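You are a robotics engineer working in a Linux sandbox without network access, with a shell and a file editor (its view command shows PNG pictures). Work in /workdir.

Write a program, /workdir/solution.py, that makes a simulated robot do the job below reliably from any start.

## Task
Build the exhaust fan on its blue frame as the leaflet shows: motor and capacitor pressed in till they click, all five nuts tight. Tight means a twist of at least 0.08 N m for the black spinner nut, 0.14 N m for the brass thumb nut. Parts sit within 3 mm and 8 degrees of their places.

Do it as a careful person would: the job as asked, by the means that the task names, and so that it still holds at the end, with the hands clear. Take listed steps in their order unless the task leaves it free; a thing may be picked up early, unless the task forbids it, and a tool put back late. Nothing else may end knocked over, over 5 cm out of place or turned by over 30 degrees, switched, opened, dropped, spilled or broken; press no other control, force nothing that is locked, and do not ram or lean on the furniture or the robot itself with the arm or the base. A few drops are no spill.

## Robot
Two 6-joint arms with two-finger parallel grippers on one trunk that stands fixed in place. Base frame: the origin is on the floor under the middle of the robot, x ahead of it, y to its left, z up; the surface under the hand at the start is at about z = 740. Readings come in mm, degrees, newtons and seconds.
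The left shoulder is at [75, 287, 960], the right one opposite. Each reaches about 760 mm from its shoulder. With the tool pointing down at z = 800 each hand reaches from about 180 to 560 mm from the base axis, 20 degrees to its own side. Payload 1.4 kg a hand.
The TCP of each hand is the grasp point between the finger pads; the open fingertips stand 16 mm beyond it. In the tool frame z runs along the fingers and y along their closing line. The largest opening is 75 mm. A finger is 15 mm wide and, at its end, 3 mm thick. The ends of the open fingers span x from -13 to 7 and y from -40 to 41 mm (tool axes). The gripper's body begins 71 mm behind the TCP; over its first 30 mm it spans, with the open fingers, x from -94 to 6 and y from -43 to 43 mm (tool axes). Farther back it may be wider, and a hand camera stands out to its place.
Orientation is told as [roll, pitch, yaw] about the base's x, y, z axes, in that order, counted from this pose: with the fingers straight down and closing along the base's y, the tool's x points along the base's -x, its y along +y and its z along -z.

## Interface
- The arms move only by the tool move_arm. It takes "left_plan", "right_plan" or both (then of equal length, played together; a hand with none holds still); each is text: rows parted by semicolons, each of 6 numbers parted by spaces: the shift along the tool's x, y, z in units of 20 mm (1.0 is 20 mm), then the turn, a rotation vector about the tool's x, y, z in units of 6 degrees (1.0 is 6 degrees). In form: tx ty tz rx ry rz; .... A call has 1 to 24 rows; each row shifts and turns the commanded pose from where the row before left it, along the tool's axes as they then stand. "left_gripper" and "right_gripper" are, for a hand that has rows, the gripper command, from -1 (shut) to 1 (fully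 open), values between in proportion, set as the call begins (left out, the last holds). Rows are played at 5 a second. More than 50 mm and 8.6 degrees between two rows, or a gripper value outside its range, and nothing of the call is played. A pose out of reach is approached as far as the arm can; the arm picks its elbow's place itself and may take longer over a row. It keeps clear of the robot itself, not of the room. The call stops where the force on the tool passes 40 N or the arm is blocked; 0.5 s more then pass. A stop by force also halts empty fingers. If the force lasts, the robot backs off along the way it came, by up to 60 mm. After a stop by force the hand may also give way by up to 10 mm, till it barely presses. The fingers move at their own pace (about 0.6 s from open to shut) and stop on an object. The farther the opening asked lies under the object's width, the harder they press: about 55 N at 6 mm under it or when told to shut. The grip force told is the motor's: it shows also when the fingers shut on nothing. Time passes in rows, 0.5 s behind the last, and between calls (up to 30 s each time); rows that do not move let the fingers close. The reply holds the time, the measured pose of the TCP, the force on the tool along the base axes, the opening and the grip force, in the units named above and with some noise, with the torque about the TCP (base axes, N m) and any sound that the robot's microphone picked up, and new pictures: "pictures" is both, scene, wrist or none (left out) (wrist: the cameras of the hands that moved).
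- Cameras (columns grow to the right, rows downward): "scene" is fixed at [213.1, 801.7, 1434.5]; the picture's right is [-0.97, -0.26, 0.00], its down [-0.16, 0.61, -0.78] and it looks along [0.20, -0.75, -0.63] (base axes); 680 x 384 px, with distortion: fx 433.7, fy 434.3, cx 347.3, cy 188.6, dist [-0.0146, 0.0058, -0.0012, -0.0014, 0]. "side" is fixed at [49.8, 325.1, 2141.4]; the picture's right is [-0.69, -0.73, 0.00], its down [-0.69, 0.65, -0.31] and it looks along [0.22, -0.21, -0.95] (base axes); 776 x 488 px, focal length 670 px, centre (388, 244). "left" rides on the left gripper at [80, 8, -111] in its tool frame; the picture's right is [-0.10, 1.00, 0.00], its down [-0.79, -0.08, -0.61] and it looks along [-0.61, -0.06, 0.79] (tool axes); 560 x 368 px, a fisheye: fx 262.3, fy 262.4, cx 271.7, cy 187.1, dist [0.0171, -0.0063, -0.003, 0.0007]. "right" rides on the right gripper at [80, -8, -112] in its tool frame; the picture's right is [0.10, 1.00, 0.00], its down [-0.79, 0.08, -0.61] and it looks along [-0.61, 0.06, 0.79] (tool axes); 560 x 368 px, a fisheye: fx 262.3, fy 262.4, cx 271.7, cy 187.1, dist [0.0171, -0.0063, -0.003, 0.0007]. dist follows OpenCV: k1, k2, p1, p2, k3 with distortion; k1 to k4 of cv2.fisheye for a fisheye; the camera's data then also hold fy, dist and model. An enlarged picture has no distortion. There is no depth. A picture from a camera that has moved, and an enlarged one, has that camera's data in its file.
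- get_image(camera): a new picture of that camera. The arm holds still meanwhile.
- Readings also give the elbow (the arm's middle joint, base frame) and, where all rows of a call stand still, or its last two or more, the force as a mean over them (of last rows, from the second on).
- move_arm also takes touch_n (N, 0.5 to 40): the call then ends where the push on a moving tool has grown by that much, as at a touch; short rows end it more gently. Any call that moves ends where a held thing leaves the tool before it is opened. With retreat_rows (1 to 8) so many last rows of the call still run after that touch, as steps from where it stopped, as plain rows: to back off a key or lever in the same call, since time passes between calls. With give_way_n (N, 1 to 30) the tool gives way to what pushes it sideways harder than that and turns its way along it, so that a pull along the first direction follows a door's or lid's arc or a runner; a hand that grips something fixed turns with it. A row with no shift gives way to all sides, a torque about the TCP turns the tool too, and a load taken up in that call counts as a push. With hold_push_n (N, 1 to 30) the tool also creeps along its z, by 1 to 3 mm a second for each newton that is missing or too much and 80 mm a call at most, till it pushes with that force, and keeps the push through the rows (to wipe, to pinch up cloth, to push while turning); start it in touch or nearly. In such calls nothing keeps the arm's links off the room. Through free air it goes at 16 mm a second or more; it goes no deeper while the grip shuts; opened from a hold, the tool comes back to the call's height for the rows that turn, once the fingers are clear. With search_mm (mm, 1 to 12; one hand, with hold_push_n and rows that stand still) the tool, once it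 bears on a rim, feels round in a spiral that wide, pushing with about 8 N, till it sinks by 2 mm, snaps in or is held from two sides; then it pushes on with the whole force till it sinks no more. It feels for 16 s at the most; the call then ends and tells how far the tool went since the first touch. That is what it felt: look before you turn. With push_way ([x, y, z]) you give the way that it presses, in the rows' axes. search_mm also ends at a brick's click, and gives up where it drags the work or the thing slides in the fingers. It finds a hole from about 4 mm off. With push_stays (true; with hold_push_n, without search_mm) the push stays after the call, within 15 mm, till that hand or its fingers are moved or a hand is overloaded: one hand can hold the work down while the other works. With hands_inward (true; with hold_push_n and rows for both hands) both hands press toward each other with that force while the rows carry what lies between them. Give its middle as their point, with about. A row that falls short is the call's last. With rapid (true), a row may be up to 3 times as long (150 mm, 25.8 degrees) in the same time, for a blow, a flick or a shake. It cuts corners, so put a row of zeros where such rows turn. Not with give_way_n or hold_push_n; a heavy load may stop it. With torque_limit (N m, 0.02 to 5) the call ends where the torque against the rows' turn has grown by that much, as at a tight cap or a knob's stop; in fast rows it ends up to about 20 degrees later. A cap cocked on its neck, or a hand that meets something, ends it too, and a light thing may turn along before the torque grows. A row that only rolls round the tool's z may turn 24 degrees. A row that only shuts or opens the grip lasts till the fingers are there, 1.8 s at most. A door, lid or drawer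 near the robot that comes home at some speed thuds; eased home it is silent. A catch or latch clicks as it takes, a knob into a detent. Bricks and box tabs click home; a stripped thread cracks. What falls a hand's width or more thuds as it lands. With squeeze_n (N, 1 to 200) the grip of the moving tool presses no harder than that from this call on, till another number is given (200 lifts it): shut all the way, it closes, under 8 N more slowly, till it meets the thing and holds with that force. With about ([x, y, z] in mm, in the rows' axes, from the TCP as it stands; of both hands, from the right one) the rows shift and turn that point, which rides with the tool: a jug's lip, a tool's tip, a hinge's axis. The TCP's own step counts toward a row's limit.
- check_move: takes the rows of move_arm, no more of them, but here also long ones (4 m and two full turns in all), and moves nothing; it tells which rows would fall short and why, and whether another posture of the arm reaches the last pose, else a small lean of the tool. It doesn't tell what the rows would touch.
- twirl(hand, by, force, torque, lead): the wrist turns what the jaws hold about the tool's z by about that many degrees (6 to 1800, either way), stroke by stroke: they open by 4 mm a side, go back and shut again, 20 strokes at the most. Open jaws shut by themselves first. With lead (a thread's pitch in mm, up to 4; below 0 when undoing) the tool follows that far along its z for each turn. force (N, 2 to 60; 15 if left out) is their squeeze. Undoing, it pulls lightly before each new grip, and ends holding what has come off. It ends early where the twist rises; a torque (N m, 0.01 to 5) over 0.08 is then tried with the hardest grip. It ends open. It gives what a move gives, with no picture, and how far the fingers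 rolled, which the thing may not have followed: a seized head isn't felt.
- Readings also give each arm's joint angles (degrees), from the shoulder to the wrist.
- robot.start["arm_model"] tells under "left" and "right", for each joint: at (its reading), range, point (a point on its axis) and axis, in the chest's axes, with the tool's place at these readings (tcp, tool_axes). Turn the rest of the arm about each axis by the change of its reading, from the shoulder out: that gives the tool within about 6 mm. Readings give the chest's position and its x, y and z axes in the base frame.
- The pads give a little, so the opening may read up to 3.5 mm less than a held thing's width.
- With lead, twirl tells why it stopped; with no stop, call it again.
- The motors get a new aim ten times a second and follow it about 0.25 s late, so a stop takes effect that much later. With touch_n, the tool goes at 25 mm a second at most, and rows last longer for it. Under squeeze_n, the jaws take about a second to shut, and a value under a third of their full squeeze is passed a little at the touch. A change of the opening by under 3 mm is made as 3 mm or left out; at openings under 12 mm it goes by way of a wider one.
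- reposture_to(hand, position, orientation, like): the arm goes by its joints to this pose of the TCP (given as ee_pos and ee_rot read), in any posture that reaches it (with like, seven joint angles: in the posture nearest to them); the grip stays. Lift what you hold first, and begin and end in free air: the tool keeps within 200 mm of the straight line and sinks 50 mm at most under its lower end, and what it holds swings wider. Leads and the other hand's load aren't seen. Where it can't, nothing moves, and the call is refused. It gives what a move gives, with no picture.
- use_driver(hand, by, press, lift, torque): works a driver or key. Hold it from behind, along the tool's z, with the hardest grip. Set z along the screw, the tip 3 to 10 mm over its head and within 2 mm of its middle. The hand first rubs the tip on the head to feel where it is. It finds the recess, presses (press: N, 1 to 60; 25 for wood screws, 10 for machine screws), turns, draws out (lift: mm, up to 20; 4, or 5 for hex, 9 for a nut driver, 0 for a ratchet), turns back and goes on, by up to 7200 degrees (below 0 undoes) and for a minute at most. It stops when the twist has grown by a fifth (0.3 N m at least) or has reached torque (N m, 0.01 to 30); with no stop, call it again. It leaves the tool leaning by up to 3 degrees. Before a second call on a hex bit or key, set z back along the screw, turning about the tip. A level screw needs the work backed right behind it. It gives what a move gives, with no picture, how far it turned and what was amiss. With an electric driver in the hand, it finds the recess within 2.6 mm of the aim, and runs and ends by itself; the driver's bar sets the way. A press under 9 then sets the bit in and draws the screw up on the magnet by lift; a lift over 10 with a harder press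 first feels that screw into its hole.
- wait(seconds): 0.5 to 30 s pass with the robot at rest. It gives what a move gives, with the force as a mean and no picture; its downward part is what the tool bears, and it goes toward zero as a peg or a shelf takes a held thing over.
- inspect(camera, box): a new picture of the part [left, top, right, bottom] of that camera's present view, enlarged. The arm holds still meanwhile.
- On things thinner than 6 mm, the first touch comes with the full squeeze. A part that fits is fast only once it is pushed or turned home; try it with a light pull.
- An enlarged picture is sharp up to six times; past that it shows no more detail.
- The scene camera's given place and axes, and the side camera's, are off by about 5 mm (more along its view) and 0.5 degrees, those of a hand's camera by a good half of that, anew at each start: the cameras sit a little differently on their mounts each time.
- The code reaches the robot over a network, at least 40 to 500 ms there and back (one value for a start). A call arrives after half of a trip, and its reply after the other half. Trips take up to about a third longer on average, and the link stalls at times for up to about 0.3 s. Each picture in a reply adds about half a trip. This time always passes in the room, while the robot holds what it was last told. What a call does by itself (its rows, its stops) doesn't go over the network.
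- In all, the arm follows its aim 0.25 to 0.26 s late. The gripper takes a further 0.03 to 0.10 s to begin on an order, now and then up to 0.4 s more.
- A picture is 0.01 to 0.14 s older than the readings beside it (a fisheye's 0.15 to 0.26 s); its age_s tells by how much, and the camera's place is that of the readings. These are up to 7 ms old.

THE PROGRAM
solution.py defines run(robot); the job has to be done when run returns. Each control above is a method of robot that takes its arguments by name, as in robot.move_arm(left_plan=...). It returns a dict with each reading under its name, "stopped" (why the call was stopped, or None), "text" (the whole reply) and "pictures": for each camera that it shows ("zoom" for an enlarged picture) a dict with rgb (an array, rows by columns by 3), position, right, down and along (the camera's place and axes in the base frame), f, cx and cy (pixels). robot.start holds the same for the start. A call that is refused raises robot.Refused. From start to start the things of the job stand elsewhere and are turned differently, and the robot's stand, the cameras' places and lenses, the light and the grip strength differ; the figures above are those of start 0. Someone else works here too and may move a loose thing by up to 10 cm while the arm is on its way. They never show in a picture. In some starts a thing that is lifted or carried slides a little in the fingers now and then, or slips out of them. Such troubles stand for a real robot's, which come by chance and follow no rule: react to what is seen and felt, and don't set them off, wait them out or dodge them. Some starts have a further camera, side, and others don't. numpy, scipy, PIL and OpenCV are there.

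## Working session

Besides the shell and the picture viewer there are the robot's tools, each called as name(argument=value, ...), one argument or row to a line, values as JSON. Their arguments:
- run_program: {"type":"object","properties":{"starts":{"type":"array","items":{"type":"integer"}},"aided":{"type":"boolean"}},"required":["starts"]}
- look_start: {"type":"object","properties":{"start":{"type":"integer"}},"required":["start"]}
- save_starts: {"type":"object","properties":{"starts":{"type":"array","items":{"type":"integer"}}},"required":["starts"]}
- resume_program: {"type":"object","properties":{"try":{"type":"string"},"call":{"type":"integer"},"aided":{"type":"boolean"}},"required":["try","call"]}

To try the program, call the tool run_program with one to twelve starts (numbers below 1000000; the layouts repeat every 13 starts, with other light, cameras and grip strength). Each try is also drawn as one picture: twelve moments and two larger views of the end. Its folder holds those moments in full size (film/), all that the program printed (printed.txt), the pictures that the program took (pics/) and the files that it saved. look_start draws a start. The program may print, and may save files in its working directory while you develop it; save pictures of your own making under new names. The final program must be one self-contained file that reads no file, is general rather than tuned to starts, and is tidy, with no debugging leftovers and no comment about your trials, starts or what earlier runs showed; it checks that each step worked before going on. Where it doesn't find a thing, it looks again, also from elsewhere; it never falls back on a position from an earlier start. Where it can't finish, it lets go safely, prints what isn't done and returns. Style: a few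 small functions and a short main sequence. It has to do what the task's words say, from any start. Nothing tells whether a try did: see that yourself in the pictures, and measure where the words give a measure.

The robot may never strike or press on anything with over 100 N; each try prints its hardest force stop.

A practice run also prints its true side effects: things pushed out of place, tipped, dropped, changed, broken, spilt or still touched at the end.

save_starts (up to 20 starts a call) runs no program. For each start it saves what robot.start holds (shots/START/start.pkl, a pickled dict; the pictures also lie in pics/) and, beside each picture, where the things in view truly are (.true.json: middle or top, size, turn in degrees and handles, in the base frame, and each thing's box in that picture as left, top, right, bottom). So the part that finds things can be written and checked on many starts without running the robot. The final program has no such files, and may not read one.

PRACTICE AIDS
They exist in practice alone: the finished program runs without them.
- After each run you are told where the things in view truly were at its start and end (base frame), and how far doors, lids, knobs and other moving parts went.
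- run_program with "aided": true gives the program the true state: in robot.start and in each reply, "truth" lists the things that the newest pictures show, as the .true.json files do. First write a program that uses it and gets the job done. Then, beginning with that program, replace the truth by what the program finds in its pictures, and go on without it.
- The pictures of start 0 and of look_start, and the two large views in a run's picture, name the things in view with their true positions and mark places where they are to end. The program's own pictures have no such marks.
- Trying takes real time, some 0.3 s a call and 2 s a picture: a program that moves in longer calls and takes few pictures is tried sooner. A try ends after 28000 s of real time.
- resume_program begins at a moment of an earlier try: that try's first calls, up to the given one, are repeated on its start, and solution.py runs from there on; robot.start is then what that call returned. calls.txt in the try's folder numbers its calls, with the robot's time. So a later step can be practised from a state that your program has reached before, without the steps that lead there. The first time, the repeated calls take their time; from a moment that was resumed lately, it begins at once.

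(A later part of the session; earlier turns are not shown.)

```bash
cd /workdir && cat src/30_parts.py src/45_recognise.py src/70_calibrate.py; cat dev/hooks.py exp/e11.py dev/sum.sh
```

```text
# ---------------------------------------------------------------- the hand and the fan's parts

FINGER_TIP = [(x, y, z) for x, z, thick in ((6.9, 16.3, 2.8), (-5.6, 16.3, 2.8), (-14, 5.7, 4.5), (6.9, -12.5, 7.6),
                                            (-31, -12.5, 7.6)) for y in (0, thick)]
FINGER_ROOT = [(x, y, z) for x, z, thick in ((6.9, -12.5, 7.6), (-31, -12.5, 7.6), (6.9, -66, 29), (-94, -66, 29))
               for y in (0.5, thick)]
FINGER_EDGES = np.vstack([
    lines([(-5.6, 0.17, 15), (-14, -0.14, 3.25), (-32, 1.04, -14.2)]), line((6, 0.9, 16.3), (6, 2.1, 16.3), 0.15),
    lines([(6.9, 3.25, 12.3), (6.9, 5.2, 1), (6.9, 7.59, -12.5), (6.9, 10.72, -20.2), (6.9, 18.1, -38)])])
FINGERS = {side: Shape(*(Block(np.array(piece) * [1, side, 1]) for piece in (FINGER_TIP, FINGER_ROOT)))
           for side in (1, -1)}
PALM = Shape(box((-94, 9), (-50, 50), (-101, -66)), box((-82, -6), (-38, 38), (-270, -101)))
CAMERA = Shape(Block(carry(pose((80, 0, -111), turn(y=-37.5)), box((-20, 20), (-30, 30), (-30, 2)).corners)),
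               box((-10, 70), (-16, 16), (-150, -120)))


def hand_shapes(tool, opening):
    return [(PALM, tool)] + [(finger, tool @ pose((0, side * opening / 2, 0))) for side, finger in FINGERS.items()]


def hand_corners(tool, opening):
    shapes = hand_shapes(tool, opening) + [(CAMERA, tool)]
    return np.vstack([carry(place, solid.corners) for shape, place in shapes for solid in shape.solids])


def finger_outline(opening):
    """The fingers' outline as the hand's camera sees it."""
    edges = FINGER_EDGES + [0, opening / 2, 0, 0, 0, 0]
    return Shape(box((-1, 1), (-1, 1), (0, 2)), marks=[edges, edges * [1, -1, 1, 1, -1, 1]])


@dataclass(eq=False)
class Kind:
    """A kind of part. Its origin is in the middle of its foot, and its z axis points up when it is in place."""
    name: str
    shape: Shape
    colour: str
    paint: np.ndarray  # points that have this colour
    patch: tuple  # the least and the greatest size of its colour's patch in a picture
    width: float = 0  # between the fingers
    pinches: tuple = ()  # the height of the grip, and how far the fingertips reach past it; the best first
    count: int = 1
    symmetry: int = 0  # the turn after which it looks the same; 0 if it is round
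    tilts: tuple = (0,)  # the angles of its axis from upright at which it can rest
    reversible: bool = False
    room: float = 5.5  # beside each finger on the way in
    pinch_aside: float = 0


@dataclass(eq=False)
class Part:
    kind: Kind
    place: np.ndarray
    held: np.ndarray = None  # its pose in the tool's axes while a hand has it
    seat: np.ndarray = None  # its pose in the frame's axes once it is built in
    step: object = None  # the step of the leaflet that built it in
    done: bool = False
    label: float = 0  # the evidence that its pose has the right end up

    @property
    def shape(self):
        return self.kind.shape

    @property
    def points(self):
        return carry(self.place, self.shape.points)

    @property
    def middle(self):
        return carry(self.place, self.shape.middle)

    @property
    def tilt(self):
        return angle_between(self.place[:3, 2], UP)


def dots(*rings):
    return np.vstack([ring(radius, z)[:, :3] for radius, z in rings])


def border(z):
    return quartered(line([77, -72, z], [77, 72, z], 6))[:, :3]


STUDS = [(x, y) for x in (-66.0, 66.0) for y in (-66.0, 66.0)]
STUD_TOP, SHAFT_TOP, SMALL_CUP = 100.1, 97.0, (52.9, 0.0)
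SQUARE = quartered(line([80, -70, 0], [80, 70, 0], 5))


def frame_shape():
    spokes = [carry_edges(spun(90 * k), line([34, side * half, 5], [55, side * half, 5], 4))
              for k, half in enumerate((12.5, 7.05, 7.05, 7.05)) for side in (1, -1)]
    cups = [Lathe([(inner, 0), (outer, 0), (outer, top), (inner, top)], at, [(outer, top), (inner, top)], [], span)
            for inner, outer, top, at, span in ((25.4, 29.6, 20.45, (0, 0), (-70, 250)),
                                                (10.35, 12.87, 18.5, SMALL_CUP, (0, 360)))]
    studs = [Lathe([(0, 5), (2.9, 5), (2.9, STUD_TOP - 0.6), (2.4, STUD_TOP), (0, STUD_TOP)], stud,
                   [(2.4, STUD_TOP)], [(6, 20), (88, 99)]) for stud in STUDS]
    return Shape(box((-80, 80), (-80, 80), (0, 5), [(0, 0, 65.8)]), box((-66, 66), (-7.05, 7.05), (0, 5)),
                 box((-7.05, 7.05), (-66, 66), (0, 5)), box((0, 66), (-12.5, 12.5), (0, 5)), *cups, *studs,
                 marks=[SQUARE + [0, 0, 5, 0, 0, 0], quartered(ring(65.8, 5, span=(18, 72)))] + spokes)


MOTOR_BODY = Shape(Lathe([(0, 0), (23.1, 0), (25, 1.9), (25, 34.1), (23.1, 36), (0, 36)]),
                   Lathe([(0, 36), (7.7, 36), (7.7, 39), (0, 39)], rings=[(7.7, 39)], limbs=[]),
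                   Lathe([(0, 39), (3.92, 39), (3.92, 80.7), (0, 80.7)], rings=[(3.92, 80.7)]),
                   Lathe([(0, 80), (2.75, 80), (2.75, 91.4), (2.3, 92), (0, 92)], rings=[(2.3, 92)], limbs=[(83, 91)]))


def motor_marks():
    """The edges of the motor's key, its two screws and its label."""
    key = [(-5.8, -24.35), (-5.8, -34.8), (5.8, -34.8), (5.8, -24.35)]
    label = [turn(z=angle)[:2, 0] * 25.1 for angle in (-71.5, 45.5)]
    return ([lines([(x, y, z) for x, y in key], 1.2) for z in (2.4, 22)] + [line((*p, 2.4), (*p, 22), 1.6) for p in key]
            + [ring(4, 36.7, at) for at in ((-11.8, -12.1), (11.8, 12.1))]
            + [ring(25.1, z, span=(-71.5, 45.5)) for z in (17.9, 31.9)] + [line((*p, 17.9), (*p, 31.9)) for p in label])


def guard_shape():
    arm = [carry_edges(spun(45), line([70, y, 2], [83, y, 2], 3)) for y in (-5.4, 5.4)]
    lug = np.vstack([ring(3.5, 2.2, (66, 66)), ring(9.7, 2.2, (66, 66), (-80, 170))] + arm)
    lugs = [Block(carry(spun(45 + 90 * k), box((60, 102), (-5, 5), (0, 1.9)).corners)) for k in range(4)]
    return Shape(Lathe([(0, 25), (20.65, 25), (20.65, 37), (19.5, 39), (0, 39)], rings=[(19.05, 39), (4.65, 39)]),
                 bulk([(0, 0), (66, 0), (52, 15), (21, 25), (0, 25)]), *lugs, marks=[ring(67.2, 2.2), quartered(lug)])


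def duct_shape():
    return Shape(box((-80, 80), (-80, 80), (30, 33), [(0, 0, 61)] + [(*stud, 3.8) for stud in STUDS]),
                 Lathe([(61, 0), (63.5, 0), (63.5, 33), (61, 33)], rings=[(61, 0), (61, 33)], limbs=[]),
                 marks=[SQUARE + [0, 0, 33, 0, 0, 0], quartered(ring(3.8, 33, (66, 66)))])


FRAME = Kind("frame", frame_shape(), "blue", border(5), (60, 200), 59.2, ((16, 8), (17, 6), (18, 5)),
             symmetry=360, room=4)
ROTOR = Kind("rotor", Shape(Lathe([(4.44, 0), (17.9, 0), (17.9, 18), (4.44, 18)], rings=[(17.9, 18)], limbs=[]),
                            Lathe([(4.44, 18), (11.85, 18), (11.85, 30), (4.44, 30)]),
                            bulk([(17, 0), (55, 0), (55, 17.5), (17, 17.5)])),
             "red", dots((8, 30), (15, 18)), (45, 140), 23.7, ((25.5, 5), (27, 4), (28, 3.5)), tilts=(0, 180))
GUARD = Kind("guard", guard_shape(), "blue", dots((8, 39), (13, 39)), (18, 55), 43, ((33, 6), (35, 5), (36, 4)),
             symmetry=90)
DUCT = Kind("duct", duct_shape(), "white", border(33), (130, 270), 19, ((31.5, 5),),
            symmetry=90, room=4.5, pinch_aside=70.5)
MOTOR = Kind("motor", Shape(*MOTOR_BODY.solids, box((-5.8, 5.8), (-34.8, -24), (2.4, 22)), marks=motor_marks()),
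             "grey", dots((25, 6), (25, 14), (12, 36)), (45, 125), 7.9, ((52, 9), (60, 9)), symmetry=360, tilts=(0, 90), room=8)
SPACER = Kind("spacer", Shape(Lathe([(3.43, 1.2), (4.63, 0), (6.98, 0), (6.98, 75.7), (6.76, 76), (4.63, 76), (3.43, 74.8)],
                                    rings=[(6.98, 0), (4.63, 0), (3.43, 1.2), (6.85, 76), (4.63, 76), (3.43, 74.8)])),
              "grey", dots((5.7, 76), (5.7, 0)), (7, 95), 14, ((64, 10), (66, 4)), count=4, tilts=(0, 90), reversible=True)
CAPACITOR = Kind("capacitor", Shape(Lathe([(0, 0), (8.45, 0), (9.93, 1.3), (9.93, 38.6), (8.5, 40), (0, 40)], limbs=[(2, 17)]),
                                    Lathe([(0, 17.85), (10.2, 17.85), (10.2, 33.85), (0, 33.85)])),
                 "grey", dots((10, 6), (10, 13), (5, 40), (5, 0)), (19, 75), 20.3, ((30, 7), (30, 4)), tilts=(0, 90, 180))
SPINNER = Kind("spinner nut", Shape(Lathe([(0, 2), (12.9, 2), (12.9, 14.1), (10.85, 18), (0, 18)]),
                                    bulk([(0, 0), (8, 0), (8, 2), (0, 2)]), marks=[ring(3, 0), ring(3.4, 0)]),
               "black", dots((13, 9), (7, 18), (9, 2)), (19, 48), 25.8, ((9.5, 6.5), (11, 4.5)), tilts=(0, 90, 180))
NUT = Kind("thumb nut", Shape(Lathe([(3.42, 6), (11.35, 6), (11.35, 15), (3.42, 15)], rings=[(11.35, 6), (11.3, 15), (3.42, 15)]),
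                              Lathe([(3.42, 0), (5.9, 0), (5.9, 6), (3.42, 6)], rings=[(5.9, 0), (3.42, 0)])),
           "yellow", dots((7.5, 15), (8.5, 6), (11.4, 10.5)), (10, 60), 22.5, ((10.5, 7.5), (10.5, 5), (11.5, 4)),
           count=4, tilts=(0, 50, 90, 180))
COLLAR = Kind("collar", Shape(Lathe([(4.38, 0.6), (5, 0), (8.88, 0), (8.88, 12), (5, 12), (4.38, 11.4)],
                                    rings=[(8.88, 0.4), (4.38, 0.6), (8.88, 11.8), (4.38, 11.4)])),
              "yellow", dots((7, 12), (7, 0), (8.9, 6)), (10, 60), 17.7, ((7.5, 5), (9, 4), (10, 3.5)),
              tilts=(0, 90), reversible=True)
PEGS = [bulk([(0, 8), (3, 8), (3, 24), (0, 24)], (45, y)) for y in (-75, -25, 25, 75)]
BOARD = Kind("board", Shape(box((-75, 75), (-100, 100), (0, 8)), *PEGS,
                            marks=[lines([(-75, -100, 8), (75, -100, 8), (75, 100, 8), (-75, 100, 8), (-75, -100, 8)], 5)]),
             "any", dots((40, 8)), (0, 0))
SPINNER_ON_SHAFT = Lathe([(0, 88), (12.9, 88), (12.9, 100.1), (10.85, 104), (0, 104)])
FRAME_WITH_SPINNER = replace(FRAME, shape=Shape(*FRAME.shape.solids, SPINNER_ON_SHAFT, marks=FRAME.shape.marks))
LOOSE_KINDS = [ROTOR, GUARD, DUCT, MOTOR, SPACER, CAPACITOR, SPINNER, NUT, COLLAR]


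# ---------------------------------------------------------------- recognising parts

KEY_POINTS = np.array(list(itertools.product((-5.9, -3, 3, 5.9), (-27, -32, -34.9), (5, 12, 19, 22.1))))


def in_sight(view, shape, place, points):
    """Which of a shape's own points the view shows."""
    outer = carry(place, points)
    return ~shape.hides(points, carry(inverse(place), view.eye), -0.08) & view.shows(outer) & ~view.blocked(outer)


def has_colour(view, colour, points):
    columns, rows = view.pixels(points).round().astype(int).T
    return view.colours[colour][rows, columns] if len(points) else np.zeros(0, bool)


def colour_share(view, kind, place):
    points = carry(place, kind.paint[in_sight(view, kind.shape, place, kind.paint)])
    return np.mean(np.r_[has_colour(view, kind.colour, points), 0.7])


def key_turned_right(view, place):
    """The motor spun about its shaft so that its key, screws and label lie on those in the view."""
    marks, blur = np.vstack(MOTOR.shape.marks), max(2, 0.6 * view.scale(place[:3, 3]))

    def score(guess):
        edges = carry_edges(guess, marks[in_sight(view, MOTOR.shape, guess, marks[:, :3])])
        misses, clear = view.nearest_steps(*view.across(edges), blur) if len(edges) else (0, 0)
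        orange = has_colour(view, "orange", carry(guess, KEY_POINTS[in_sight(view, MOTOR.shape, guess, KEY_POINTS)]))
        sunk = max(0, place[2, 3] - 27 - carry(guess, KEY_POINTS)[:, 2].min())
        return np.sum(clear * np.exp(-0.5 * (misses / blur) ** 2) - 0.35) + 2 * np.sum(orange - 0.5) - 3 * sunk
    return max((place @ spun(spin) for spin in range(0, 360, 3)), key=score)


def label_evidence(view, place):
    """Above zero if the capacitor's label is at the end where the pose has it: far above for its print, less for its rims."""
    heights, eye = np.arange(3, 37.01, 0.25), carry(inverse(place), view.eye)
    angles = np.radians(bearing(eye) + np.arange(-64, 65, 4))
    points = carry(place, [(10.1 * np.cos(a), 10.1 * np.sin(a), z) for z in heights for a in angles])
    light = sample(view.tones, view.pixels(points).reshape(len(heights), -1, 2))[..., 0]
    light = np.ma.masked_array(light, view.blocked(points, 1.5) | ~view.shows(points))
    if abs(unit(eye - 20 * UP)[2]) > 0.9 or light.count() < light.size / 2:
        return 0
    light /= np.ma.median(light, 0)
    printed = (light < 0.6).filled(False).sum(1) * (abs(abs(heights - 20) - 6) < 5.5)
    if printed.sum() >= 20:
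        return 8 * printed @ np.sign(heights - 20) / (printed.sum() + 40)
    bend = abs(np.ma.median(2 * light[3:-3] - light[:-6] - light[6:], 1)).filled(0)
    here, there = (sum(bend[abs(z[3:-3] - rim) < 0.8].max() for rim in (17.85, 33.85)) for z in (heights, 40 - heights))
    return 2 * (here - there) / (here + there + 0.01)


def read_label(part, view):
    """Turns a capacitor's pose over if all that has been seen of its label speaks for the other end."""
    if part.kind is CAPACITOR:
        part.label += label_evidence(view, part.place)
        if part.label < 0:
            part.label, part.place = -part.label, part.place @ pose(40 * UP, turn(x=180))
    return part


def resting_poses(kind, view, pixel, floor):
    """The ways in which a part could rest on a floor so that its colour shows at the pixel."""
    for tilt in kind.tilts:
        level = tilt in (0, 180)
        step = 12 if kind.shape.reach < 30 else 6
        for yaw in range(0, 360, step) if not level else range(0, 90, step) if kind.symmetry == 90 else [0]:
            place = pose(rotation=turn(z=yaw) @ turn(y=tilt))
            heights = carry(place, kind.shape.points)[:, 2]
            anchor = carry(place, 76 * UP if kind is SPACER and level else kind.paint.mean(0))
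            place[:3, 3] = ground_points(view, pixel, floor + anchor[2] - heights.min())[0] - anchor
            yield place


def fit_resting(shape, guess, view, spread, thorough=False):
    tilt = angle_between(guess[:3, 2], UP)
    rolling, tipping = (0.7, 0.7) if tilt < 3 or tilt > 177 else (8, 1.5) if abs(tilt - 90) < 5 else (8, 8)
    doubt, axes = [10, 10, 2.5, rolling, tipping, 8], turn(z=bearing(guess[:3, 2]))
    return fit_well(shape, guess, view, doubt, spread, axes) if thorough else fit(shape, guess, [view], doubt, spread, axes=axes)


def examine(kind, view, guesses, reach):
    """The pose near one of the guesses that fits the view best, and a mark from 0 to 1."""
    shape, best = MOTOR_BODY if kind is MOTOR else kind.shape, (None, 0.0)
    for tilt in {round(angle_between(guess[:3, 2], UP)) for guess in guesses}:
        alike = [guess for guess in guesses if round(angle_between(guess[:3, 2], UP)) == tilt]
        starts = slide(shape, alike, view, reach)[:4] + alike * (len(alike) == 1)
        rough = [fit_resting(shape, start, view, max(12, 3 * view.scale(start[:3, 3]))) for start in starts]
        for place, _ in sorted(rough, key=lambda result: -result[1])[:2]:
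            place, share = fit_resting(shape, place, view, 5, True)
            if kind is MOTOR:
                place, share = fit_resting(kind.shape, key_turned_right(view, place), view, 6, True)
                share *= 1 if view.shows(carry(place, [90 * UP]))[0] else 0.7
< truncated lines 265-307 >
...colours["blue"]):
        points = ground_points(view, pixels, TABLE + 5)
        middle = (np.percentile(points, 3, 0) + np.percentile(points, 97, 0)) / 2
        if 200 < middle[0] < 800 and abs(middle[1]) < 450 and 70 < np.ptp(points[:, :2], axis=0).min() < 320:
            return middle - 5 * UP
    return None


def solve_errors(hands, stations):
    """Finds the arms' errors that make the sightings of each station agree on one frame lying flat there.
    Gives the frame's last pose, and by how much the sightings of that miss it."""
    def places(station):
        return [hand.camera_at(hand.corrected(angles)) @ seen for hand, angles, seen in station]

    def misses(values):
        for k, hand in enumerate(hands):
            hand.errors = values[12 * k:12 * k + 12]
        flats = [pose((x, y, TABLE), turn(z=yaw)) for x, y, yaw in values[24:].reshape(-1, 3)]
        changes = [change_to(place, flat) for station, flat in zip(stations, flats) for place in places(station)]
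        return flats[-1], np.array(changes) / [1, 1, 1, 0.25, 0.25, 0.25]

    firsts = [places(station)[0] for station in stations]
    start = np.concatenate([hand.errors for hand in hands] + [[*place[:2, 3], bearing(place[:, 0])] for place in firsts])
    best = least_squares(lambda v: np.r_[misses(v)[1].ravel(), v[:24] / np.tile(ERROR_SIZES, 2)], start,
                         loss="soft_l1", f_scale=2).x
    frame, left_over = misses(best)
    return frame, norm(left_over[-len(stations[-1]):], 1).max()


def calibrate(bench):
    """Looks at the frame from several sides with each hand, to learn the errors of its joints and camera."""
    hands, frame, station = bench.hands, bench.frame.place, []
    for hand, other in (hands, hands[::-1]):
        park(other)
        mounted, own = False, 0
        for attempt in range(14):
            distance, twist, slant = CALIBRATION_LOOKS[attempt % len(CALIBRATION_LOOKS)]
            lost = frame is None or (attempt > 1 and not own)
            look(hand, SEARCH_SPOTS[attempt % 3] if lost else frame[:3, 3], distance + (0 if own else 70), twist, slant)
            mounted = mounted or find_mount(hand)
            seen = sight_frame(hand, frame[:3, 3], [bearing(frame[:, 0])], 15) if own else None
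            if seen is None:
                spot = blue_spot(hand)
                seen = None if spot is None else sight_frame(hand, spot, range(0, 90, 6), 25)
            if seen is None or not mounted:
                continue
            station, own = station + [(hand, hand.angles, seen)], own + 1
            frame, miss = solve_errors(hands, bench.stations + [station])
            if miss > 10:  # the frame has been moved: only the newest sighting still holds
                station, own = station[-1:], 1
                frame, _ = solve_errors(hands, bench.stations + [station])
            if own == len(CALIBRATION_LOOKS):
                break
        if own < 3:
            raise Trouble("the frame was not found")
    bench.stations.append(station)
    bench.put(bench.frame, frame)


# ================================================================ DEV HOOKS (not in the final file)
import pickle, time, traceback, os
np.set_printoptions(precision=2, suppress=True, linewidth=220)
DEV = dict(log=[], n=0, out=None, clock=0, truth=None, t0=time.time(), pics=0, calls=0)
def say(*a):
    if DEV['out'] is None: DEV['out'] = open('dev.txt', 'w')
    DEV['out'].write('%6.1f #%d ' % (DEV['clock'], DEV['calls']) + ' '.join(str(np.round(x, 2)) if isinstance(x, (np.ndarray, float)) else str(x) for x in a) + '\n'); DEV['out'].flush()
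def overlay(view, items, gamma=0.7):
    im = (255*(view.rgb[..., ::-1]/255.)**gamma).astype(np.uint8).copy()
    for k, (shape, place) in enumerate(items):
        e = view.edges_of(shape, place)
        if len(e):
            for u in view.pixels(carry(place, e[:, :3])):
                cv2.circle(im, tuple((u*16).astype(int)), 12, [(0,255,0),(255,0,255),(0,255,255),(255,255,0)][k%4], -1, cv2.LINE_AA, 4)
    return im
def snap(view, items=(), tag=''):
    cv2.imwrite('o%04d_%s.jpg' % (DEV['calls'], tag), overlay(view, items), [1, 88])
class Spy:
    def __init__(self, robot): self._r = robot; self.start = robot.start; self.Refused = robot.Refused; DEV['truth'] = robot.start.get('truth')
    def __getattr__(self, name):
        def f(**k):
            r = getattr(self._r, name)(**k); DEV['calls'] += 1
            DEV['clock'] = r.get('clock', DEV['clock']); DEV['pics'] += len(r.get('pictures') or {})
            if r.get('truth'): DEV['truth'] = r['truth']
            DEV['log'].append((name, k, {a: b for a, b in r.items() if a != 'pictures'}, {a: {x: y for x, y in b.items() if x != 'rgb'} for a, b in (r.get('pictures') or {}).items()}))
            if r.get('stopped'): say('STOPPED', name, r['stopped'])
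            return r
        return f
def truth(word):
    return [t for t in DEV['truth'] if word in t['name']]
def extra(r):
    """The reply's text without the readings."""
    return ' | '.join(l for l in r['text'].split('\n') if not l.startswith(('left_', 'right_', 'chest', 'clock')))
def guarded(main):
    def run(robot):
        try: main(Spy(robot))
        except Exception: say(traceback.format_exc()); print(traceback.format_exc()[-120:])
        say('END pics', DEV['pics'], 'real', round(time.time()-DEV['t0']), 'cpu', round(time.process_time()))
        pickle.dump(DEV['log'], open('log.pkl', 'wb'))
    return run
KIND_WORDS = {'rotor': ROTOR, 'guard': GUARD, 'duct': DUCT, 'motor': MOTOR, 'spacer': SPACER, 'capacitor': CAPACITOR, 'spinner': SPINNER, 'thumb': NUT, 'collar': COLLAR}
ALL_KINDS = {k.name: k for k in LOOSE_KINDS + [FRAME, BOARD]}
def pp(p):
    return '[%.1f %.1f %.1f|t%.1f b%.0f y%.1f]' % (*p[:3, 3], angle_between(p[:3, 2], UP), bearing(p[:3, 2]), bearing(p[:3, 0]))
def checkpoint(bench, tag):
    def part(p): return None if p is None else (p.kind.name, dict({k: v for k, v in vars(p).items() if k != 'kind'}, step=None if p.step is None else STEPS.index(p.step)))
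    hands = [dict({k: v for k, v in vars(h).items() if k not in ('robot', 'reply', 'load', 'lens', 'plan')}, lens=dict(h.lens, rgb=h.lens['rgb'].shape)) for h in bench.hands]
    state = dict(hands=hands, frame=part(bench.frame), board=part(bench.board), parts=[part(p) for p in bench.parts], votes=bench.votes.clip(-100, 100).astype(np.int8), site=bench.site, calls=DEV['calls'], job=DEV.get('job', 0),
                 stations=[[(h.side, a, s) for h, a, s in st] for st in bench.stations],
                 reply={k: v for k, v in max((h.reply for h in bench.hands), key=lambda r: r['clock']).items() if k not in ('pictures', 'truth')})
    pickle.dump(state, open('ck_%d_%s.pkl' % (DEV['calls'], tag), 'wb')); say('CHECKPOINT', tag)
def restore(robot, state):
    def part(p): return None if p is None else Part(ALL_KINDS[p[0]], **dict(p[1], step=None if p[1].get('step') is None else STEPS[p[1]['step']]))
    hands = []
    for d in state['hands']:
        h = Hand.__new__(Hand); vars(h).update(d); h.robot = robot; h.reply = state['reply']; h.load = h.plan = None; h.at_rest = False; h.clicked = False; h.gains = d.get('gains', np.ones(3)); h.lens = dict(h.lens, rgb=np.zeros(h.lens['rgb'], np.uint8)); hands.append(h)
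    bench = Bench.__new__(Bench); Bench.__init__(bench, hands); bench.frame = part(state['frame']); bench.board = part(state['board']); bench.parts = [part(p) for p in state['parts']]
    bench.stations = [[(hands[int(s == 'right')], a, v) for s, a, v in st] for st in state.get('stations', [])]
    bench.site = state.get('site'); bench.votes = (state['votes'] if 'votes' in state else np.unpackbits(state['bare'])[:CELLS[0]*CELLS[1]].reshape(CELLS)).astype(int); DEV['calls'] = state['calls']; DEV['job'] = state.get('job', 0)
    return bench
def embedded():
    import base64, zlib
    return pickle.loads(zlib.decompress(base64.b85decode(CK))) if 'CK' in globals() else None
def traced(name, show):
    inner = globals()[name]
    def f(*a, **k):
        r = inner(*a, **k); show(r, *a, **k); return r
    globals()[name] = f
def show_plan(p, *a, **k):
    t = p.part.place @ p.grip; u = p.goal @ p.grip
    say('PLAN', p.part.kind.name, p.hand.side, 'final' if p.final else 'via', pp(p.part.place), '->', pp(p.goal), 'w', p.width, 'lean %.0f -> %.0f' % (angle_between(t[:3, 2], -UP), angle_between(u[:3, 2], -UP)), 'j', p.hand.joints(t).round(), p.hand.joints(u).round())
traced('plan_move', show_plan)
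def keep_view(view, tag, **more):
    names = {id(k.shape): n for n, k in ALL_KINDS.items()}; names.update({id(PALM): 'palm', id(FINGERS[1]): 'f1', id(FINGERS[-1]): 'f-1'})
    pickle.dump(dict(png=cv2.imencode('.png', view.rgb)[1], f=view.focal, c=view.centre, fisheye=view.fisheye, camera=view.camera, blockers=[(names.get(id(s)), p) for s, p in view.blockers], **more), open('v%04d_%s.pkl' % (DEV['calls'], tag), 'wb'))
def show_examine(r, kind, view, guesses, *a):
    say('  examine', kind.name, 'mark %.2f' % r[1], None if r[0] is None else pp(r[0]), '' if r[0] is None or len(guesses) > 1 else 'moved %s' % change_to(r[0], guesses[0]).round(1))
    if r[1] < DEV.get('keep', 0.62): keep_view(view, 'ex', kind=kind.name, guesses=guesses, args=a, result=r)
    if DEV.get('snaps', 1): snap(view, [(kind.shape, guesses[0] if r[0] is None else r[0])], kind.name.split()[0])
traced('examine', show_examine)
def show_load(r, hand, view):
    if r < DEV.get('keep', 0.62): keep_view(view, 'load', kind=hand.load.kind.name, tool=hand.tool, held=hand.load.held, opening=hand.opening, mount=hand.mount)
    if DEV.get('snaps', 1): v = copy(view); v.blockers = hand_shapes(hand.tool, hand.opening); snap(v, [(hand.load.shape, hand.tool @ hand.load.held)], 'load')
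traced('sight_load', show_load)
traced('sight_load', lambda r, hand, view: say('  load share %.2f' % r, 'held', hand.load.held[:3, 3], turn_of(hand.load.held @ np.diag([-1, 1, -1, 1])), 'width', hand.opening))
traced('pick', lambda r, bench, plan: r and say('  picked', plan.part.kind.name, 'width', plan.hand.opening, 'force', plan.hand.force, 'held', plan.part.held[:3, 3], 'nominal', inverse(plan.grip)[:3, 3]))

_sink = Hand.sink_to
def sink_traced(self, tool, *a, **k):
    n = DEV['calls']; _sink(self, tool, *a, **k); say('  sink', DEV['calls'] - n, 'left', change_to(tool, self.tool))
Hand.sink_to = sink_traced

def rel(bench, hand, seat):
    p = inverse(bench.frame.place @ seat) @ hand.tool @ hand.load.held
    return 'rel %s %s F %s strain %s w %.1f' % (p[:3, 3].round(1), turn_of(p).round(1), hand.force, hand.strain[:3].round(1), hand.opening)
def brief(*words):
    return [(t['centre'], t['yaw'], t['tilt']) for w in words for t in (truth(w) if DEV['truth'] else []) if w == 'frame' or t['centre'][2] > 765]
_lower = lower
def lower(bench, hand, step, seat):
    say('  RAN IN', step.kind.name, 'entry', step.entry, rel(bench, hand, seat)); r = _lower(bench, hand, step, seat); say('  LOWER', 'in' if r else 'MISS', rel(bench, hand, seat), 'clicked' * hand.clicked); return r
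_follow = follow_frame
def follow_frame(bench, hand, views, *a):
    old = bench.frame.place
    try: r = _follow(bench, hand, views, *a)
    except Trouble:
        keep_view(views[0], 'frame', frame=old); snap(views[0], [(FRAME.shape, old)], 'lost'); raise
    say('  frame share %.2f' % r, 'moved', change_to(bench.frame.place, old).round(1), pp(bench.frame.place), brief('frame'))
    if r < 0.55: keep_view(views[0], 'frame', frame=old)
    if DEV.get('snaps', 1):
        for k, v in enumerate(views): snap(v, [((FRAME_WITH_SPINNER if bench.built_in(SPINNER) else FRAME).shape, bench.frame.place)], 'frame%d' % k)
    return r
traced('press_home', lambda r, bench, hand, seat: say('  PRESSED', hand.clicked, rel(bench, hand, seat)))
def show_sweep(r, hand, middle, start, end, speed, **o):
    if end > start: p = inverse(middle) @ hand.tool @ hand.load.held; say('    sweep %.0f->%.0f v%.0f' % (start, rolled(hand, middle), speed), p[:3, 3].round(1), 'Tz', hand.twist, 'w', hand.opening, 'STOP' * bool(r), hand.reply.get('heard') or '')
traced('sweep', show_sweep)
traced('rehearse', lambda r, hand, tool, trails: say('  rehearse off', change_to(hand.tool, tool).round(1), 'trail', trails[-1]))

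def _trouble(self, msg): Exception.__init__(self, msg); say('TROUBLE', msg, [f.name for f in traceback.extract_stack()[-9:-1] if f.name not in ('f', 'logged')]); DEV['troubles'] = DEV.get('troubles', []) + ['#%d %s' % (DEV['calls'], msg[:50])]
Trouble.__init__ = _trouble
traced('solve_errors', lambda r, hands, stations: say('  cal', len(stations[-1]), stations[-1][-1][0].side, pp(r[0]), 'miss %.1f' % r[1]))
traced('choose_site', lambda r, bench: say('SITE', pp(r)))
traced('set_down', lambda r, bench, plan: say('  SET DOWN', plan.part.kind.name, pp(plan.part.place), 'off', change_to(plan.part.place, plan.goal).round(1)))
traced('take_stock', lambda r, bench: say('TOOK STOCK', pp(bench.frame.place) if bench.stations else '', 'lacking', [k.name for k in lacking(bench)]))
_fit = fit
def fit(shape, guess, views, doubt, *a, **k):
    r = _fit(shape, guess, views, doubt, *a, **k)
    if list(doubt[:3]) == [0.7, 0.7, 4]:
        say('  SEAT share %.2f' % r[1], change_to(r[0], guess).round(1), len(views[0].edges_of(shape, guess))); snap(views[0], [(shape, r[0])], 'seat'); keep_view(views[0], 'seat', guess=guess)
    return r
def telling(job):
    def f(bench):
        try: return job(bench)
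        except Trouble: raise
        except Exception as e:
            say('TROUBLE-ERROR', traceback.format_exc()); DEV['troubles'] = DEV.get('troubles', []) + ['#%d %r' % (DEV['calls'], e)]; raise
    return f
take_stock = telling(take_stock)
_persevere = persevere
def persevere(bench, job):
    k = DEV.get('job', 0); name = ALL_JOBS[k][0]; say('JOB', k, name)
    r = _persevere(bench, telling(job)); DEV['job'] = k + 1
    if job is survey: say('PARTS', 'lacking', [k.name for k in lacking(bench)], *['\n      %s %s' % (p.kind.name, pp(p.place)) for p in bench.things])
    if job is calibrate: say('ERRORS', *[h.errors for h in bench.hands])
    say('DONE' if r is None else 'FAILED', name, brief(name.split()[0], 'frame'))
    if r is None: checkpoint(bench, 'j%d' % (k + 1))
    if k + 1 >= DEV.get('last', 99) or len(DEV.get('troubles', [])) > DEV.get('patience', 99): return r or 'dev stop'
    return r
ALL_JOBS = list(JOBS)
_run = run
def whole(robot):
    global Bench, Hand
    ck = embedded()
    if ck:
        bench = restore(robot, ck); JOBS[:ck['job']] = []; Bench = lambda hands: bench; Hand = lambda *a: None
    _run(robot); print(DEV.get('troubles', []))
DEV['patience']=7
run=guarded(whole)
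#!/bin/bash
# usage: dev/sum.sh RUN  - the short story of a try
grep -E "PLAN|TROUBLE|FAILED|SITE|TOOK|MISS|END|Error|left the tool" /workdir/runs/$1/dev.txt | sed -E 's/ j \[.*//; s/ \[.(whole|run|persevere).*//; s/\|t[0-9.]+ b-?[0-9]+ y[-0-9.]+//g; s/ w [0-9.]+//; s/ F \[.*//; s/\.[0-9]([] ])/\1/g' | cut -c1-${2:-130}
```

```bash
cd /workdir && ls runs | tail -8; for r in runs/042* runs/043*; do echo $r; grep -E "SEAT|^ *[0-9.]+ #[0-9]+ JOB" $r/dev.txt | sed -E 's/^ *[0-9.]+ #[0-9]+ +//' | awk '/JOB/{n=$3} /SEAT/{printf "%s %s dz%s; ", n, $3, $0}' | sed -E 's/dzSEAT share [0-9.]+ \[ *[-0-9.]+ +[-0-9.]+ +([-0-9.]+)[^]]*\] [0-9]+/\1/g'; echo; done; sed -n 85,99p src/45_recognise.py; sed -n 1,40p src/70_calibrate.py
```

```text
042_start0
042_start11
042_start2
042_start4
043_start1
043_start11
043_start3
043_start4
runs/042_start0
motor 0.77 0.2; capacitor 0.67 0.7; collar 0.93 0.8; rotor 0.83 0.; spinner 0.83 -0.1; spacer 0.83 1.2; spacer 0.92 0.5; spacer 0.92 0.2; spacer 0.82 1.2; duct 1.00 -0.1; guard 0.83 -0.; thumb 0.87 1.3; thumb 0.93 -0.7; thumb 0.97 1.1; thumb 0.13 1.2; thumb 0.15 1.4; thumb 0.90 -3.2; 
runs/042_start11
motor 0.64 0.1; capacitor 0.24 -1.4; capacitor 0.34 0.9; capacitor 0.12 -0.4; capacitor 0.11 -0.2; 
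runs/042_start2
motor 0.66 0.2; capacitor 0.57 0.4; collar 0.87 -0.4; rotor 0.88 0.4; spinner 0.85 0.5; spacer 0.93 0.3; spacer 0.91 0.7; spacer 0.90 0.3; spacer 0.89 1.9; duct 1.00 -0.; guard 0.67 0.8; thumb 0.77 -0.2; thumb 0.74 2.3; thumb 0.97 -0.1; thumb 0.35 1.7; thumb 0.54 0.; thumb 0.87 1.8; thumb 0.87 -0.9; 
runs/042_start4

runs/043_start1
motor 0.74 0.6; capacitor 0.63 0.7; collar 0.90 0.4; rotor 0.83 -0.4; spinner 0.84 0.2; spacer 0.91 1.3; spacer 0.99 0.6; spacer 0.95 0.1; spacer 0.72 1.9; duct 1.00 0.1; guard 0.78 -0.1; thumb 0.83 1.1; thumb 0.89 0.1; thumb 0.94 0.1; thumb 0.77 -0.6; 
runs/043_start11
motor 0.71 -0.; capacitor 0.52 0.3; capacitor 0.55 -3.2; collar 0.95 0.3; rotor 0.82 0.6; spinner 0.82 -0.4; spacer 0.98 1.7; spacer 0.79 1.4; spacer 0.86 1.7; spacer 0.89 -0.3; duct 1.00 -0.; guard 0.86 -0.5; thumb 0.90 -5.5; thumb 0.90 -4.3; 
runs/043_start3
motor 0.78 0.4; capacitor 0.65 0.7; collar 0.95 -0.5; rotor 0.89 -0.6; spinner 0.86 -0.2; spacer 0.88 1.5; spacer 0.92 1.6; spacer 0.86 -0.5; spacer 0.61 -0.1; duct 0.99 -0.1; guard 0.90 -0.2; 
runs/043_start4
motor 0.83 -0.1; 
    """The pose near one of the guesses that fits the view best, and a mark from 0 to 1."""
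    shape, best = MOTOR_BODY if kind is MOTOR else kind.shape, (None, 0.0)
    for tilt in {round(angle_between(guess[:3, 2], UP)) for guess in guesses}:
        alike = [guess for guess in guesses if round(angle_between(guess[:3, 2], UP)) == tilt]
        starts = slide(shape, alike, view, reach)[:4] + alike * (len(alike) == 1)
        rough = [fit_resting(shape, start, view, max(12, 3 * view.scale(start[:3, 3]))) for start in starts]
        for place, _ in sorted(rough, key=lambda result: -result[1])[:2]:
            place, share = fit_resting(shape, place, view, 5, True)
            if kind is MOTOR:
                place, share = fit_resting(kind.shape, key_turned_right(view, place), view, 6, True)
                share *= 1 if view.shows(carry(place, [90 * UP]))[0] else 0.7
            mark = share * min(1, 0.6 + colour_share(view, kind, place) * 0.8) * (0.9 if tilt > 170 else 1)
            if mark > best[1]:
                best = place, mark
    return best


# ---------------------------------------------------------------- calibration

CALIBRATION_LOOKS = [(300, 0, 0), (280, 55, 10), (380, 0, 25), (290, -55, 10), (270, 0, 35), (400, -25, 0)]
SEARCH_SPOTS = [(480, 80, TABLE), (420, -120, TABLE), (400, 250, TABLE)]
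ERROR_SIZES = np.array([1, 1, 1.5, 5, 2, 3, 2, 2, 2, 0.4, 0.4, 0.4])


def find_mount(hand):
    """Finds where the camera sits on the hand, from the outline of the fingers."""
    tool = hand.tool
    view = hand.zoom(carry(tool, [(7, -hand.opening / 2 - 14, -20), (7, hand.opening / 2 + 14, -20), (0, 0, 30)]))
    view.camera, view.blockers = hand.mount, []
    outline = finger_outline(hand.opening)
    doubt = [6, 6, 6, 0.02, 0.02, 0.02]
    guesses = [pose(unit(hand.mount[:3, 3]) * depth) for depth in (-8, -4, 0, 4, 8)]
    fingers, share = max((fit(outline, pose(), [view], doubt, 8, start) for start in slide(outline, guesses, view, 14, "any")),
                         key=lambda result: result[1])
    if share > 0.6:
        hand.mount = inverse(fingers) @ hand.mount
    return share > 0.6


def sight_frame(hand, near, yaws, reach):
    """The frame's pose in the camera's axes, found while the arm's errors are still unknown."""
    view = hand.zoom(near + [(x, y, 40) for x in (-85 - reach, 85 + reach) for y in (-85 - reach, 85 + reach)])
    starts = slide(FRAME.shape, [pose(near, turn(z=yaw)) for yaw in yaws], view, reach + 15)[:6]
    doubt = [40, 40, 40, 8, 8, 10]
    rough = max((fit(FRAME.shape, start, [view], doubt, 16) for start in starts), key=lambda result: result[1])[0]
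    place, share = max((fit(FRAME.shape, rough @ spun(90 * k), [view], doubt, 8) for k in range(4)),
                       key=lambda result: result[1])
    return inverse(view.camera) @ place if share > 0.6 else None


def blue_spot(hand):
    """The middle of the largest blue patch on the table that the camera shows."""
    view = hand.wide_view()
    for pixels in blobs(view.colours["blue"]):
        points = ground_points(view, pixels, TABLE + 5)
```

```bash
cd /workdir && cat src/40_vision.py | sed -n 1,203p
```

```text
# ---------------------------------------------------------------- fitting shapes to pictures

LIGHT_AND_HUES = np.array([[0.3, 0.55, 0.15], [1.2, -1.2, 0], [0.6, 0.6, -1.2]], np.float32)


def camera_pose(picture):
    u, _, v = np.linalg.svd(np.array([picture["right"], picture["down"], picture["along"]]).T)
    return pose(picture["position"], u @ v)


def sample(image, pixels):
    pixels = np.asarray(pixels, np.float32)
    grid = pixels.reshape(len(pixels), -1, 2)
    values = cv2.remap(image, grid[..., 0], grid[..., 1], cv2.INTER_LINEAR, borderMode=cv2.BORDER_REPLICATE)
    return values.reshape(pixels.shape[:-1] + image.shape[2:])


class View:
    """A picture, the pose of its camera and the (shape, pose) pairs that block the sight."""

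    def __init__(self, picture, camera, blockers=()):
        self.rgb, self.camera, self.blockers = picture["rgb"], camera, list(blockers)
        self.focal = np.array([picture["f"], picture.get("fy", picture["f"])])
        self.centre = np.array([picture["cx"], picture["cy"]])
        self.fisheye = picture["dist"] if picture.get("model") == "fisheye" else None
        self.size = np.array(self.rgb.shape[1::-1])
        self.tones = cv2.GaussianBlur(self.rgb.astype(np.float32) @ LIGHT_AND_HUES.T, (0, 0), 1.0)

    @cached_property
    def colours(self):
        return colour_masks(self.rgb)

    @property
    def eye(self):
        return self.camera[:3, 3]

    def bent(self, angle):
        return angle * (1 + sum(k * angle ** (2 * i + 2) for i, k in enumerate(self.fisheye)))

    def pixels(self, points):
        p = carry(inverse(self.camera), np.atleast_2d(points))
        if self.fisheye is None:
            return self.centre + self.focal * p[:, :2] / np.maximum(p[:, 2:], 1)
        radius = np.hypot(p[:, :1], p[:, 1:2]) + 1e-9
        return self.centre + self.focal * p[:, :2] / radius * self.bent(np.arctan2(radius, p[:, 2:]))

    def shows(self, points, border=4):
        pixels = self.pixels(points)
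        return ((pixels > border) & (pixels < self.size - 1 - border)).all(1)

    def scale(self, point):
        """Pixels to the mm at a point."""
        return self.focal[0] / norm(point - self.eye)

    def blocked(self, points, margin=0.8):
        hidden = np.zeros(len(points), bool)
        for shape, place in self.blockers:
            back = inverse(place)
            hidden |= shape.hides(carry(back, points), carry(back, self.eye), margin)
        return hidden

    def edges_of(self, shape, place):
        """The shape's edge samples that are in sight, in its own axes."""
        eye = carry(inverse(place), self.eye)
        edges = shape.edges(eye)
        edges = edges[self.shows(carry(place, edges[:, :3]))]
        edges = edges[~shape.hides(edges[:, :3], eye, -0.08)]
        return edges[~self.blocked(carry(place, edges[:, :3]))]

    def across(self, edges):
        """Where edge samples fall in the picture, and the directions across them."""
        pixels = self.pixels(edges[:, :3])
        along = self.pixels(edges[:, :3] + 0.1 * edges[:, 3:]) - pixels
        return pixels, along[:, ::-1] * [1, -1] / (norm(along, 1)[:, None] + 1e-9)

    def nearest_steps(self, pixels, normals, spread):
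        """For each pixel: how far along its normal the likeliest step in tone lies, and how clear it is."""
        steps = np.arange(-int(2 * spread) - 3, int(2 * spread) + 4)
        tones = np.mean([sample(self.tones, (pixels + side * normals[:, ::-1] * [1, -1])[:, None]
                                + steps[:, None] * normals[:, None]) for side in (-1.5, 0, 1.5)], 0)
        slope = norm(tones[:, 2:] - tones[:, :-2], 2)
        before, here, after = slope[:, :-2], slope[:, 1:-1], slope[:, 2:]
        contrast = here / (tones[:, 2:-2, 0] + 25) * (here >= before) * (here > after)
        best = (np.minimum(contrast, 0.25) * np.exp(-0.5 * (steps[2:-2] / spread) ** 2)).argmax(1)
        at = np.arange(len(best)), best
        fraction = 0.5 * (before[at] - after[at]) / (before[at] - 2 * here[at] + after[at] - 1e-6)
        return steps[2:-2][best] + np.clip(fraction, -0.5, 0.5), np.clip((contrast[at] - 0.03) / 0.1, 0, 1)


def edge_errors(view, edges, place, spread):
    """Misses in pixels, their weights, and how they change with the pose."""
    edges = carry_edges(place, edges)
    pixels, normals = view.across(edges)
    misses, weights = view.nearest_steps(pixels, normals, spread)
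    slopes = np.array([((view.pixels(edges[:, :3] + 0.05 * axis) - pixels) * normals).sum(1) / 0.05
                       for axis in np.eye(3)]).T
    return misses, weights, np.c_[slopes, np.radians(np.cross(edges[:, :3] - place[:3, 3], slopes))]


def fit(shape, guess, views, doubt, spread=8.0, start=None, axes=np.eye(3)):
    """Draws the shape's edges onto those in the views. doubt: how far the guess may be off along and about the axes.
    Gives the pose and the share of the edges in sight that were met."""
    place = guess if start is None else start
    ways = np.kron(np.eye(2), axes) / doubt
    stiffness = ways @ ways.T
    schedule = [max(2.0, spread * 0.7 ** k) for k in range(int(np.log(spread / 2) / 0.36) + 4)]
    for step, width in enumerate(schedule):
        if step % 3 == 0:
            seen = [(view, view.edges_of(shape, place)) for view in views]
            seen = [(view, edges) for view, edges in seen if len(edges) > 8]
            if not seen:
                return guess, 0.0
        misses, clear, slopes = map(np.concatenate, zip(*(edge_errors(*pair, place, width) for pair in seen)))
        change, back = np.zeros(6), change_to(guess, place)
        for soft in width / np.array([1, 2, 3, 3]):
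            weights = clear / (1 + ((misses - slopes @ change) / soft) ** 2) ** 2 * 16 / len(misses) / soft ** 2
            change = np.linalg.solve(slopes.T @ (slopes * weights[:, None]) + stiffness,
                                     slopes.T @ (weights * misses) + stiffness @ back)
        place = moved(place, change)
    return place, float(np.mean(clear * (abs(misses - slopes @ change) < 1.2)))


def fit_well(shape, guess, view, doubt, spread, axes=np.eye(3)):
    """Like fit, but tries again from nearer, farther and beside, in case edges were taken for their neighbours."""
    best = fit(shape, guess, [view], doubt, spread, axes=axes)
    ray = carry(best[0], shape.middle) - view.eye
    for change in [-0.035 * ray, 0.035 * ray, *(1.2 * view.camera[:3, :2].T), *(-1.2 * view.camera[:3, :2].T)]:
        if 0.15 < best[1] < 0.75:
            other = fit(shape, guess, [view], doubt, 7, moved(best[0], np.r_[change, 0, 0, 0]), axes)
            best = max(best, other, key=lambda result: result[1])
    return best


def slide(shape, guesses, view, reach, colour="thing", paint=None, ways=np.eye(3)[:2]):
    """Slides each guess along the two ways, by up to reach mm, to where it meets the most edges and its paint (or all
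    its points) the most of the colour; best first."""
    scale = view.scale(carry(guesses[0], shape.middle))
    step = max(2.0, reach * scale / 14)
    tones = cv2.GaussianBlur(view.tones, (0, 0), step * 0.6)
    slopes = [cv2.Sobel(tones, -1, *order) * step / 8 / (tones[..., :1] + 25) for order in ((1, 0), (0, 1))]
    covered = cv2.GaussianBlur(np.float32(view.colours[colour]), (0, 0), step * 0.6)
    ticks = np.arange(-int(reach * scale / step), int(reach * scale / step) + 1) * step
    shifts = np.array([s for s in itertools.product(ticks, ticks) if np.hypot(*s) <= reach * scale])
    results = []
    for guess in guesses:
        edges = view.edges_of(shape, guess)
        if len(edges) < 12:
            continue
        pixels, normals = view.across(carry_edges(guess, edges[::1 + len(edges) // 160]))
        dx, dy = (sample(slope, pixels + shifts[:, None]) for slope in slopes)
        across = norm(dx * normals[:, :1] + dy * normals[:, 1:], 2)
        along = norm(dx * normals[:, 1:] - dy * normals[:, :1], 2)
        scores = np.minimum(np.maximum(across - 1.5 * along, 0), 0.12).mean(1)
        body, weight = (shape.points[::1 + len(shape.points) // 120], 0.08) if paint is None else (paint, 0.2)
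        scores += weight * sample(covered, view.pixels(carry(guess, body)) + shifts[:, None]).mean(1)
        middle = carry(guess, shape.middle)
        per_mm = (view.pixels(middle + ways) - view.pixels(middle)).T
        results.append((scores.max(), moved(guess, np.linalg.solve(per_mm, shifts[scores.argmax()]) @ ways)))
    return [place for _, place in sorted(results, key=lambda result: -result[0])]


def ground_points(view, pixels, height):
    """Where the rays through the pixels meet a level plane."""
    flat = (np.atleast_2d(pixels) - view.centre) / view.focal
    if view.fisheye is None:
        rays = np.c_[flat, np.ones(len(flat))]
    else:
        radius = norm(flat, 1)[:, None] + 1e-9
        angles = np.linspace(0, 1.5, 200)
        angle = np.interp(radius, view.bent(angles), angles)
        rays = np.c_[flat / radius * np.sin(angle), np.cos(angle)]
    rays = rays @ view.camera[:3, :3].T
    return view.eye + rays * ((height - view.eye[2]) / np.minimum(rays[:, 2], -1e-3))[:, None]


def colour_masks(rgb):
    """Which pixels have each of the parts' colours."""
    rgb = cv2.GaussianBlur(rgb.astype(np.float32), (0, 0), 0.7) + 4
    red, blue = np.log(rgb[..., 0] / rgb[..., 1]), np.log(rgb[..., 2] / rgb[..., 1])
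    light = rgb.mean(2)
    hue, depth = np.degrees(np.arctan2(-blue, red)), np.hypot(red, blue)
    wood = (hue > 32) & (hue < 72) & (depth > 0.25) & (depth < 0.68)
    light = light / (np.median(light[wood]) if wood.mean() > 0.05 else 95)
    plain = (red - blue < 0.3) & (abs(red) < 0.18) & (abs(blue) < 0.2)
    return {"blue": (blue > 0.17) & (red < -0.15), "red": (depth > 0.55) & (abs(hue) < 28),
            "orange": (depth > 0.65) & (hue > 32) & (hue < 58), "yellow": (depth > 0.7) & (hue > 62) & (hue < 105),
            "white": plain & (light > 1.2), "grey": plain & (light > 0.45), "black": (red - blue < 0.4) & (light < 0.8),
            "wood": wood, "thing": ~wood, "any": light > 0}


def white_balance(rgb):
    """The gains that give the table in a picture its usual colour."""
    wood = np.median(rgb[colour_masks(rgb)["wood"]] + 4.0, 0)
    return np.clip(np.nan_to_num(np.exp([0.25, 0, -0.3]) * wood[1] / wood, nan=1), 0.9, 1.1)


def blobs(mask):
    """The pixels of each patch, the largest first."""
    count, labels, stats, _ = cv2.connectedComponentsWithStats(mask.astype(np.uint8))
    order = [k for k in 1 + np.argsort(-stats[1:, cv2.CC_STAT_AREA]) if stats[k, cv2.CC_STAT_AREA] >= 6]
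    return [np.argwhere(labels == k)[:, ::-1].astype(float) for k in order[:60]]
```

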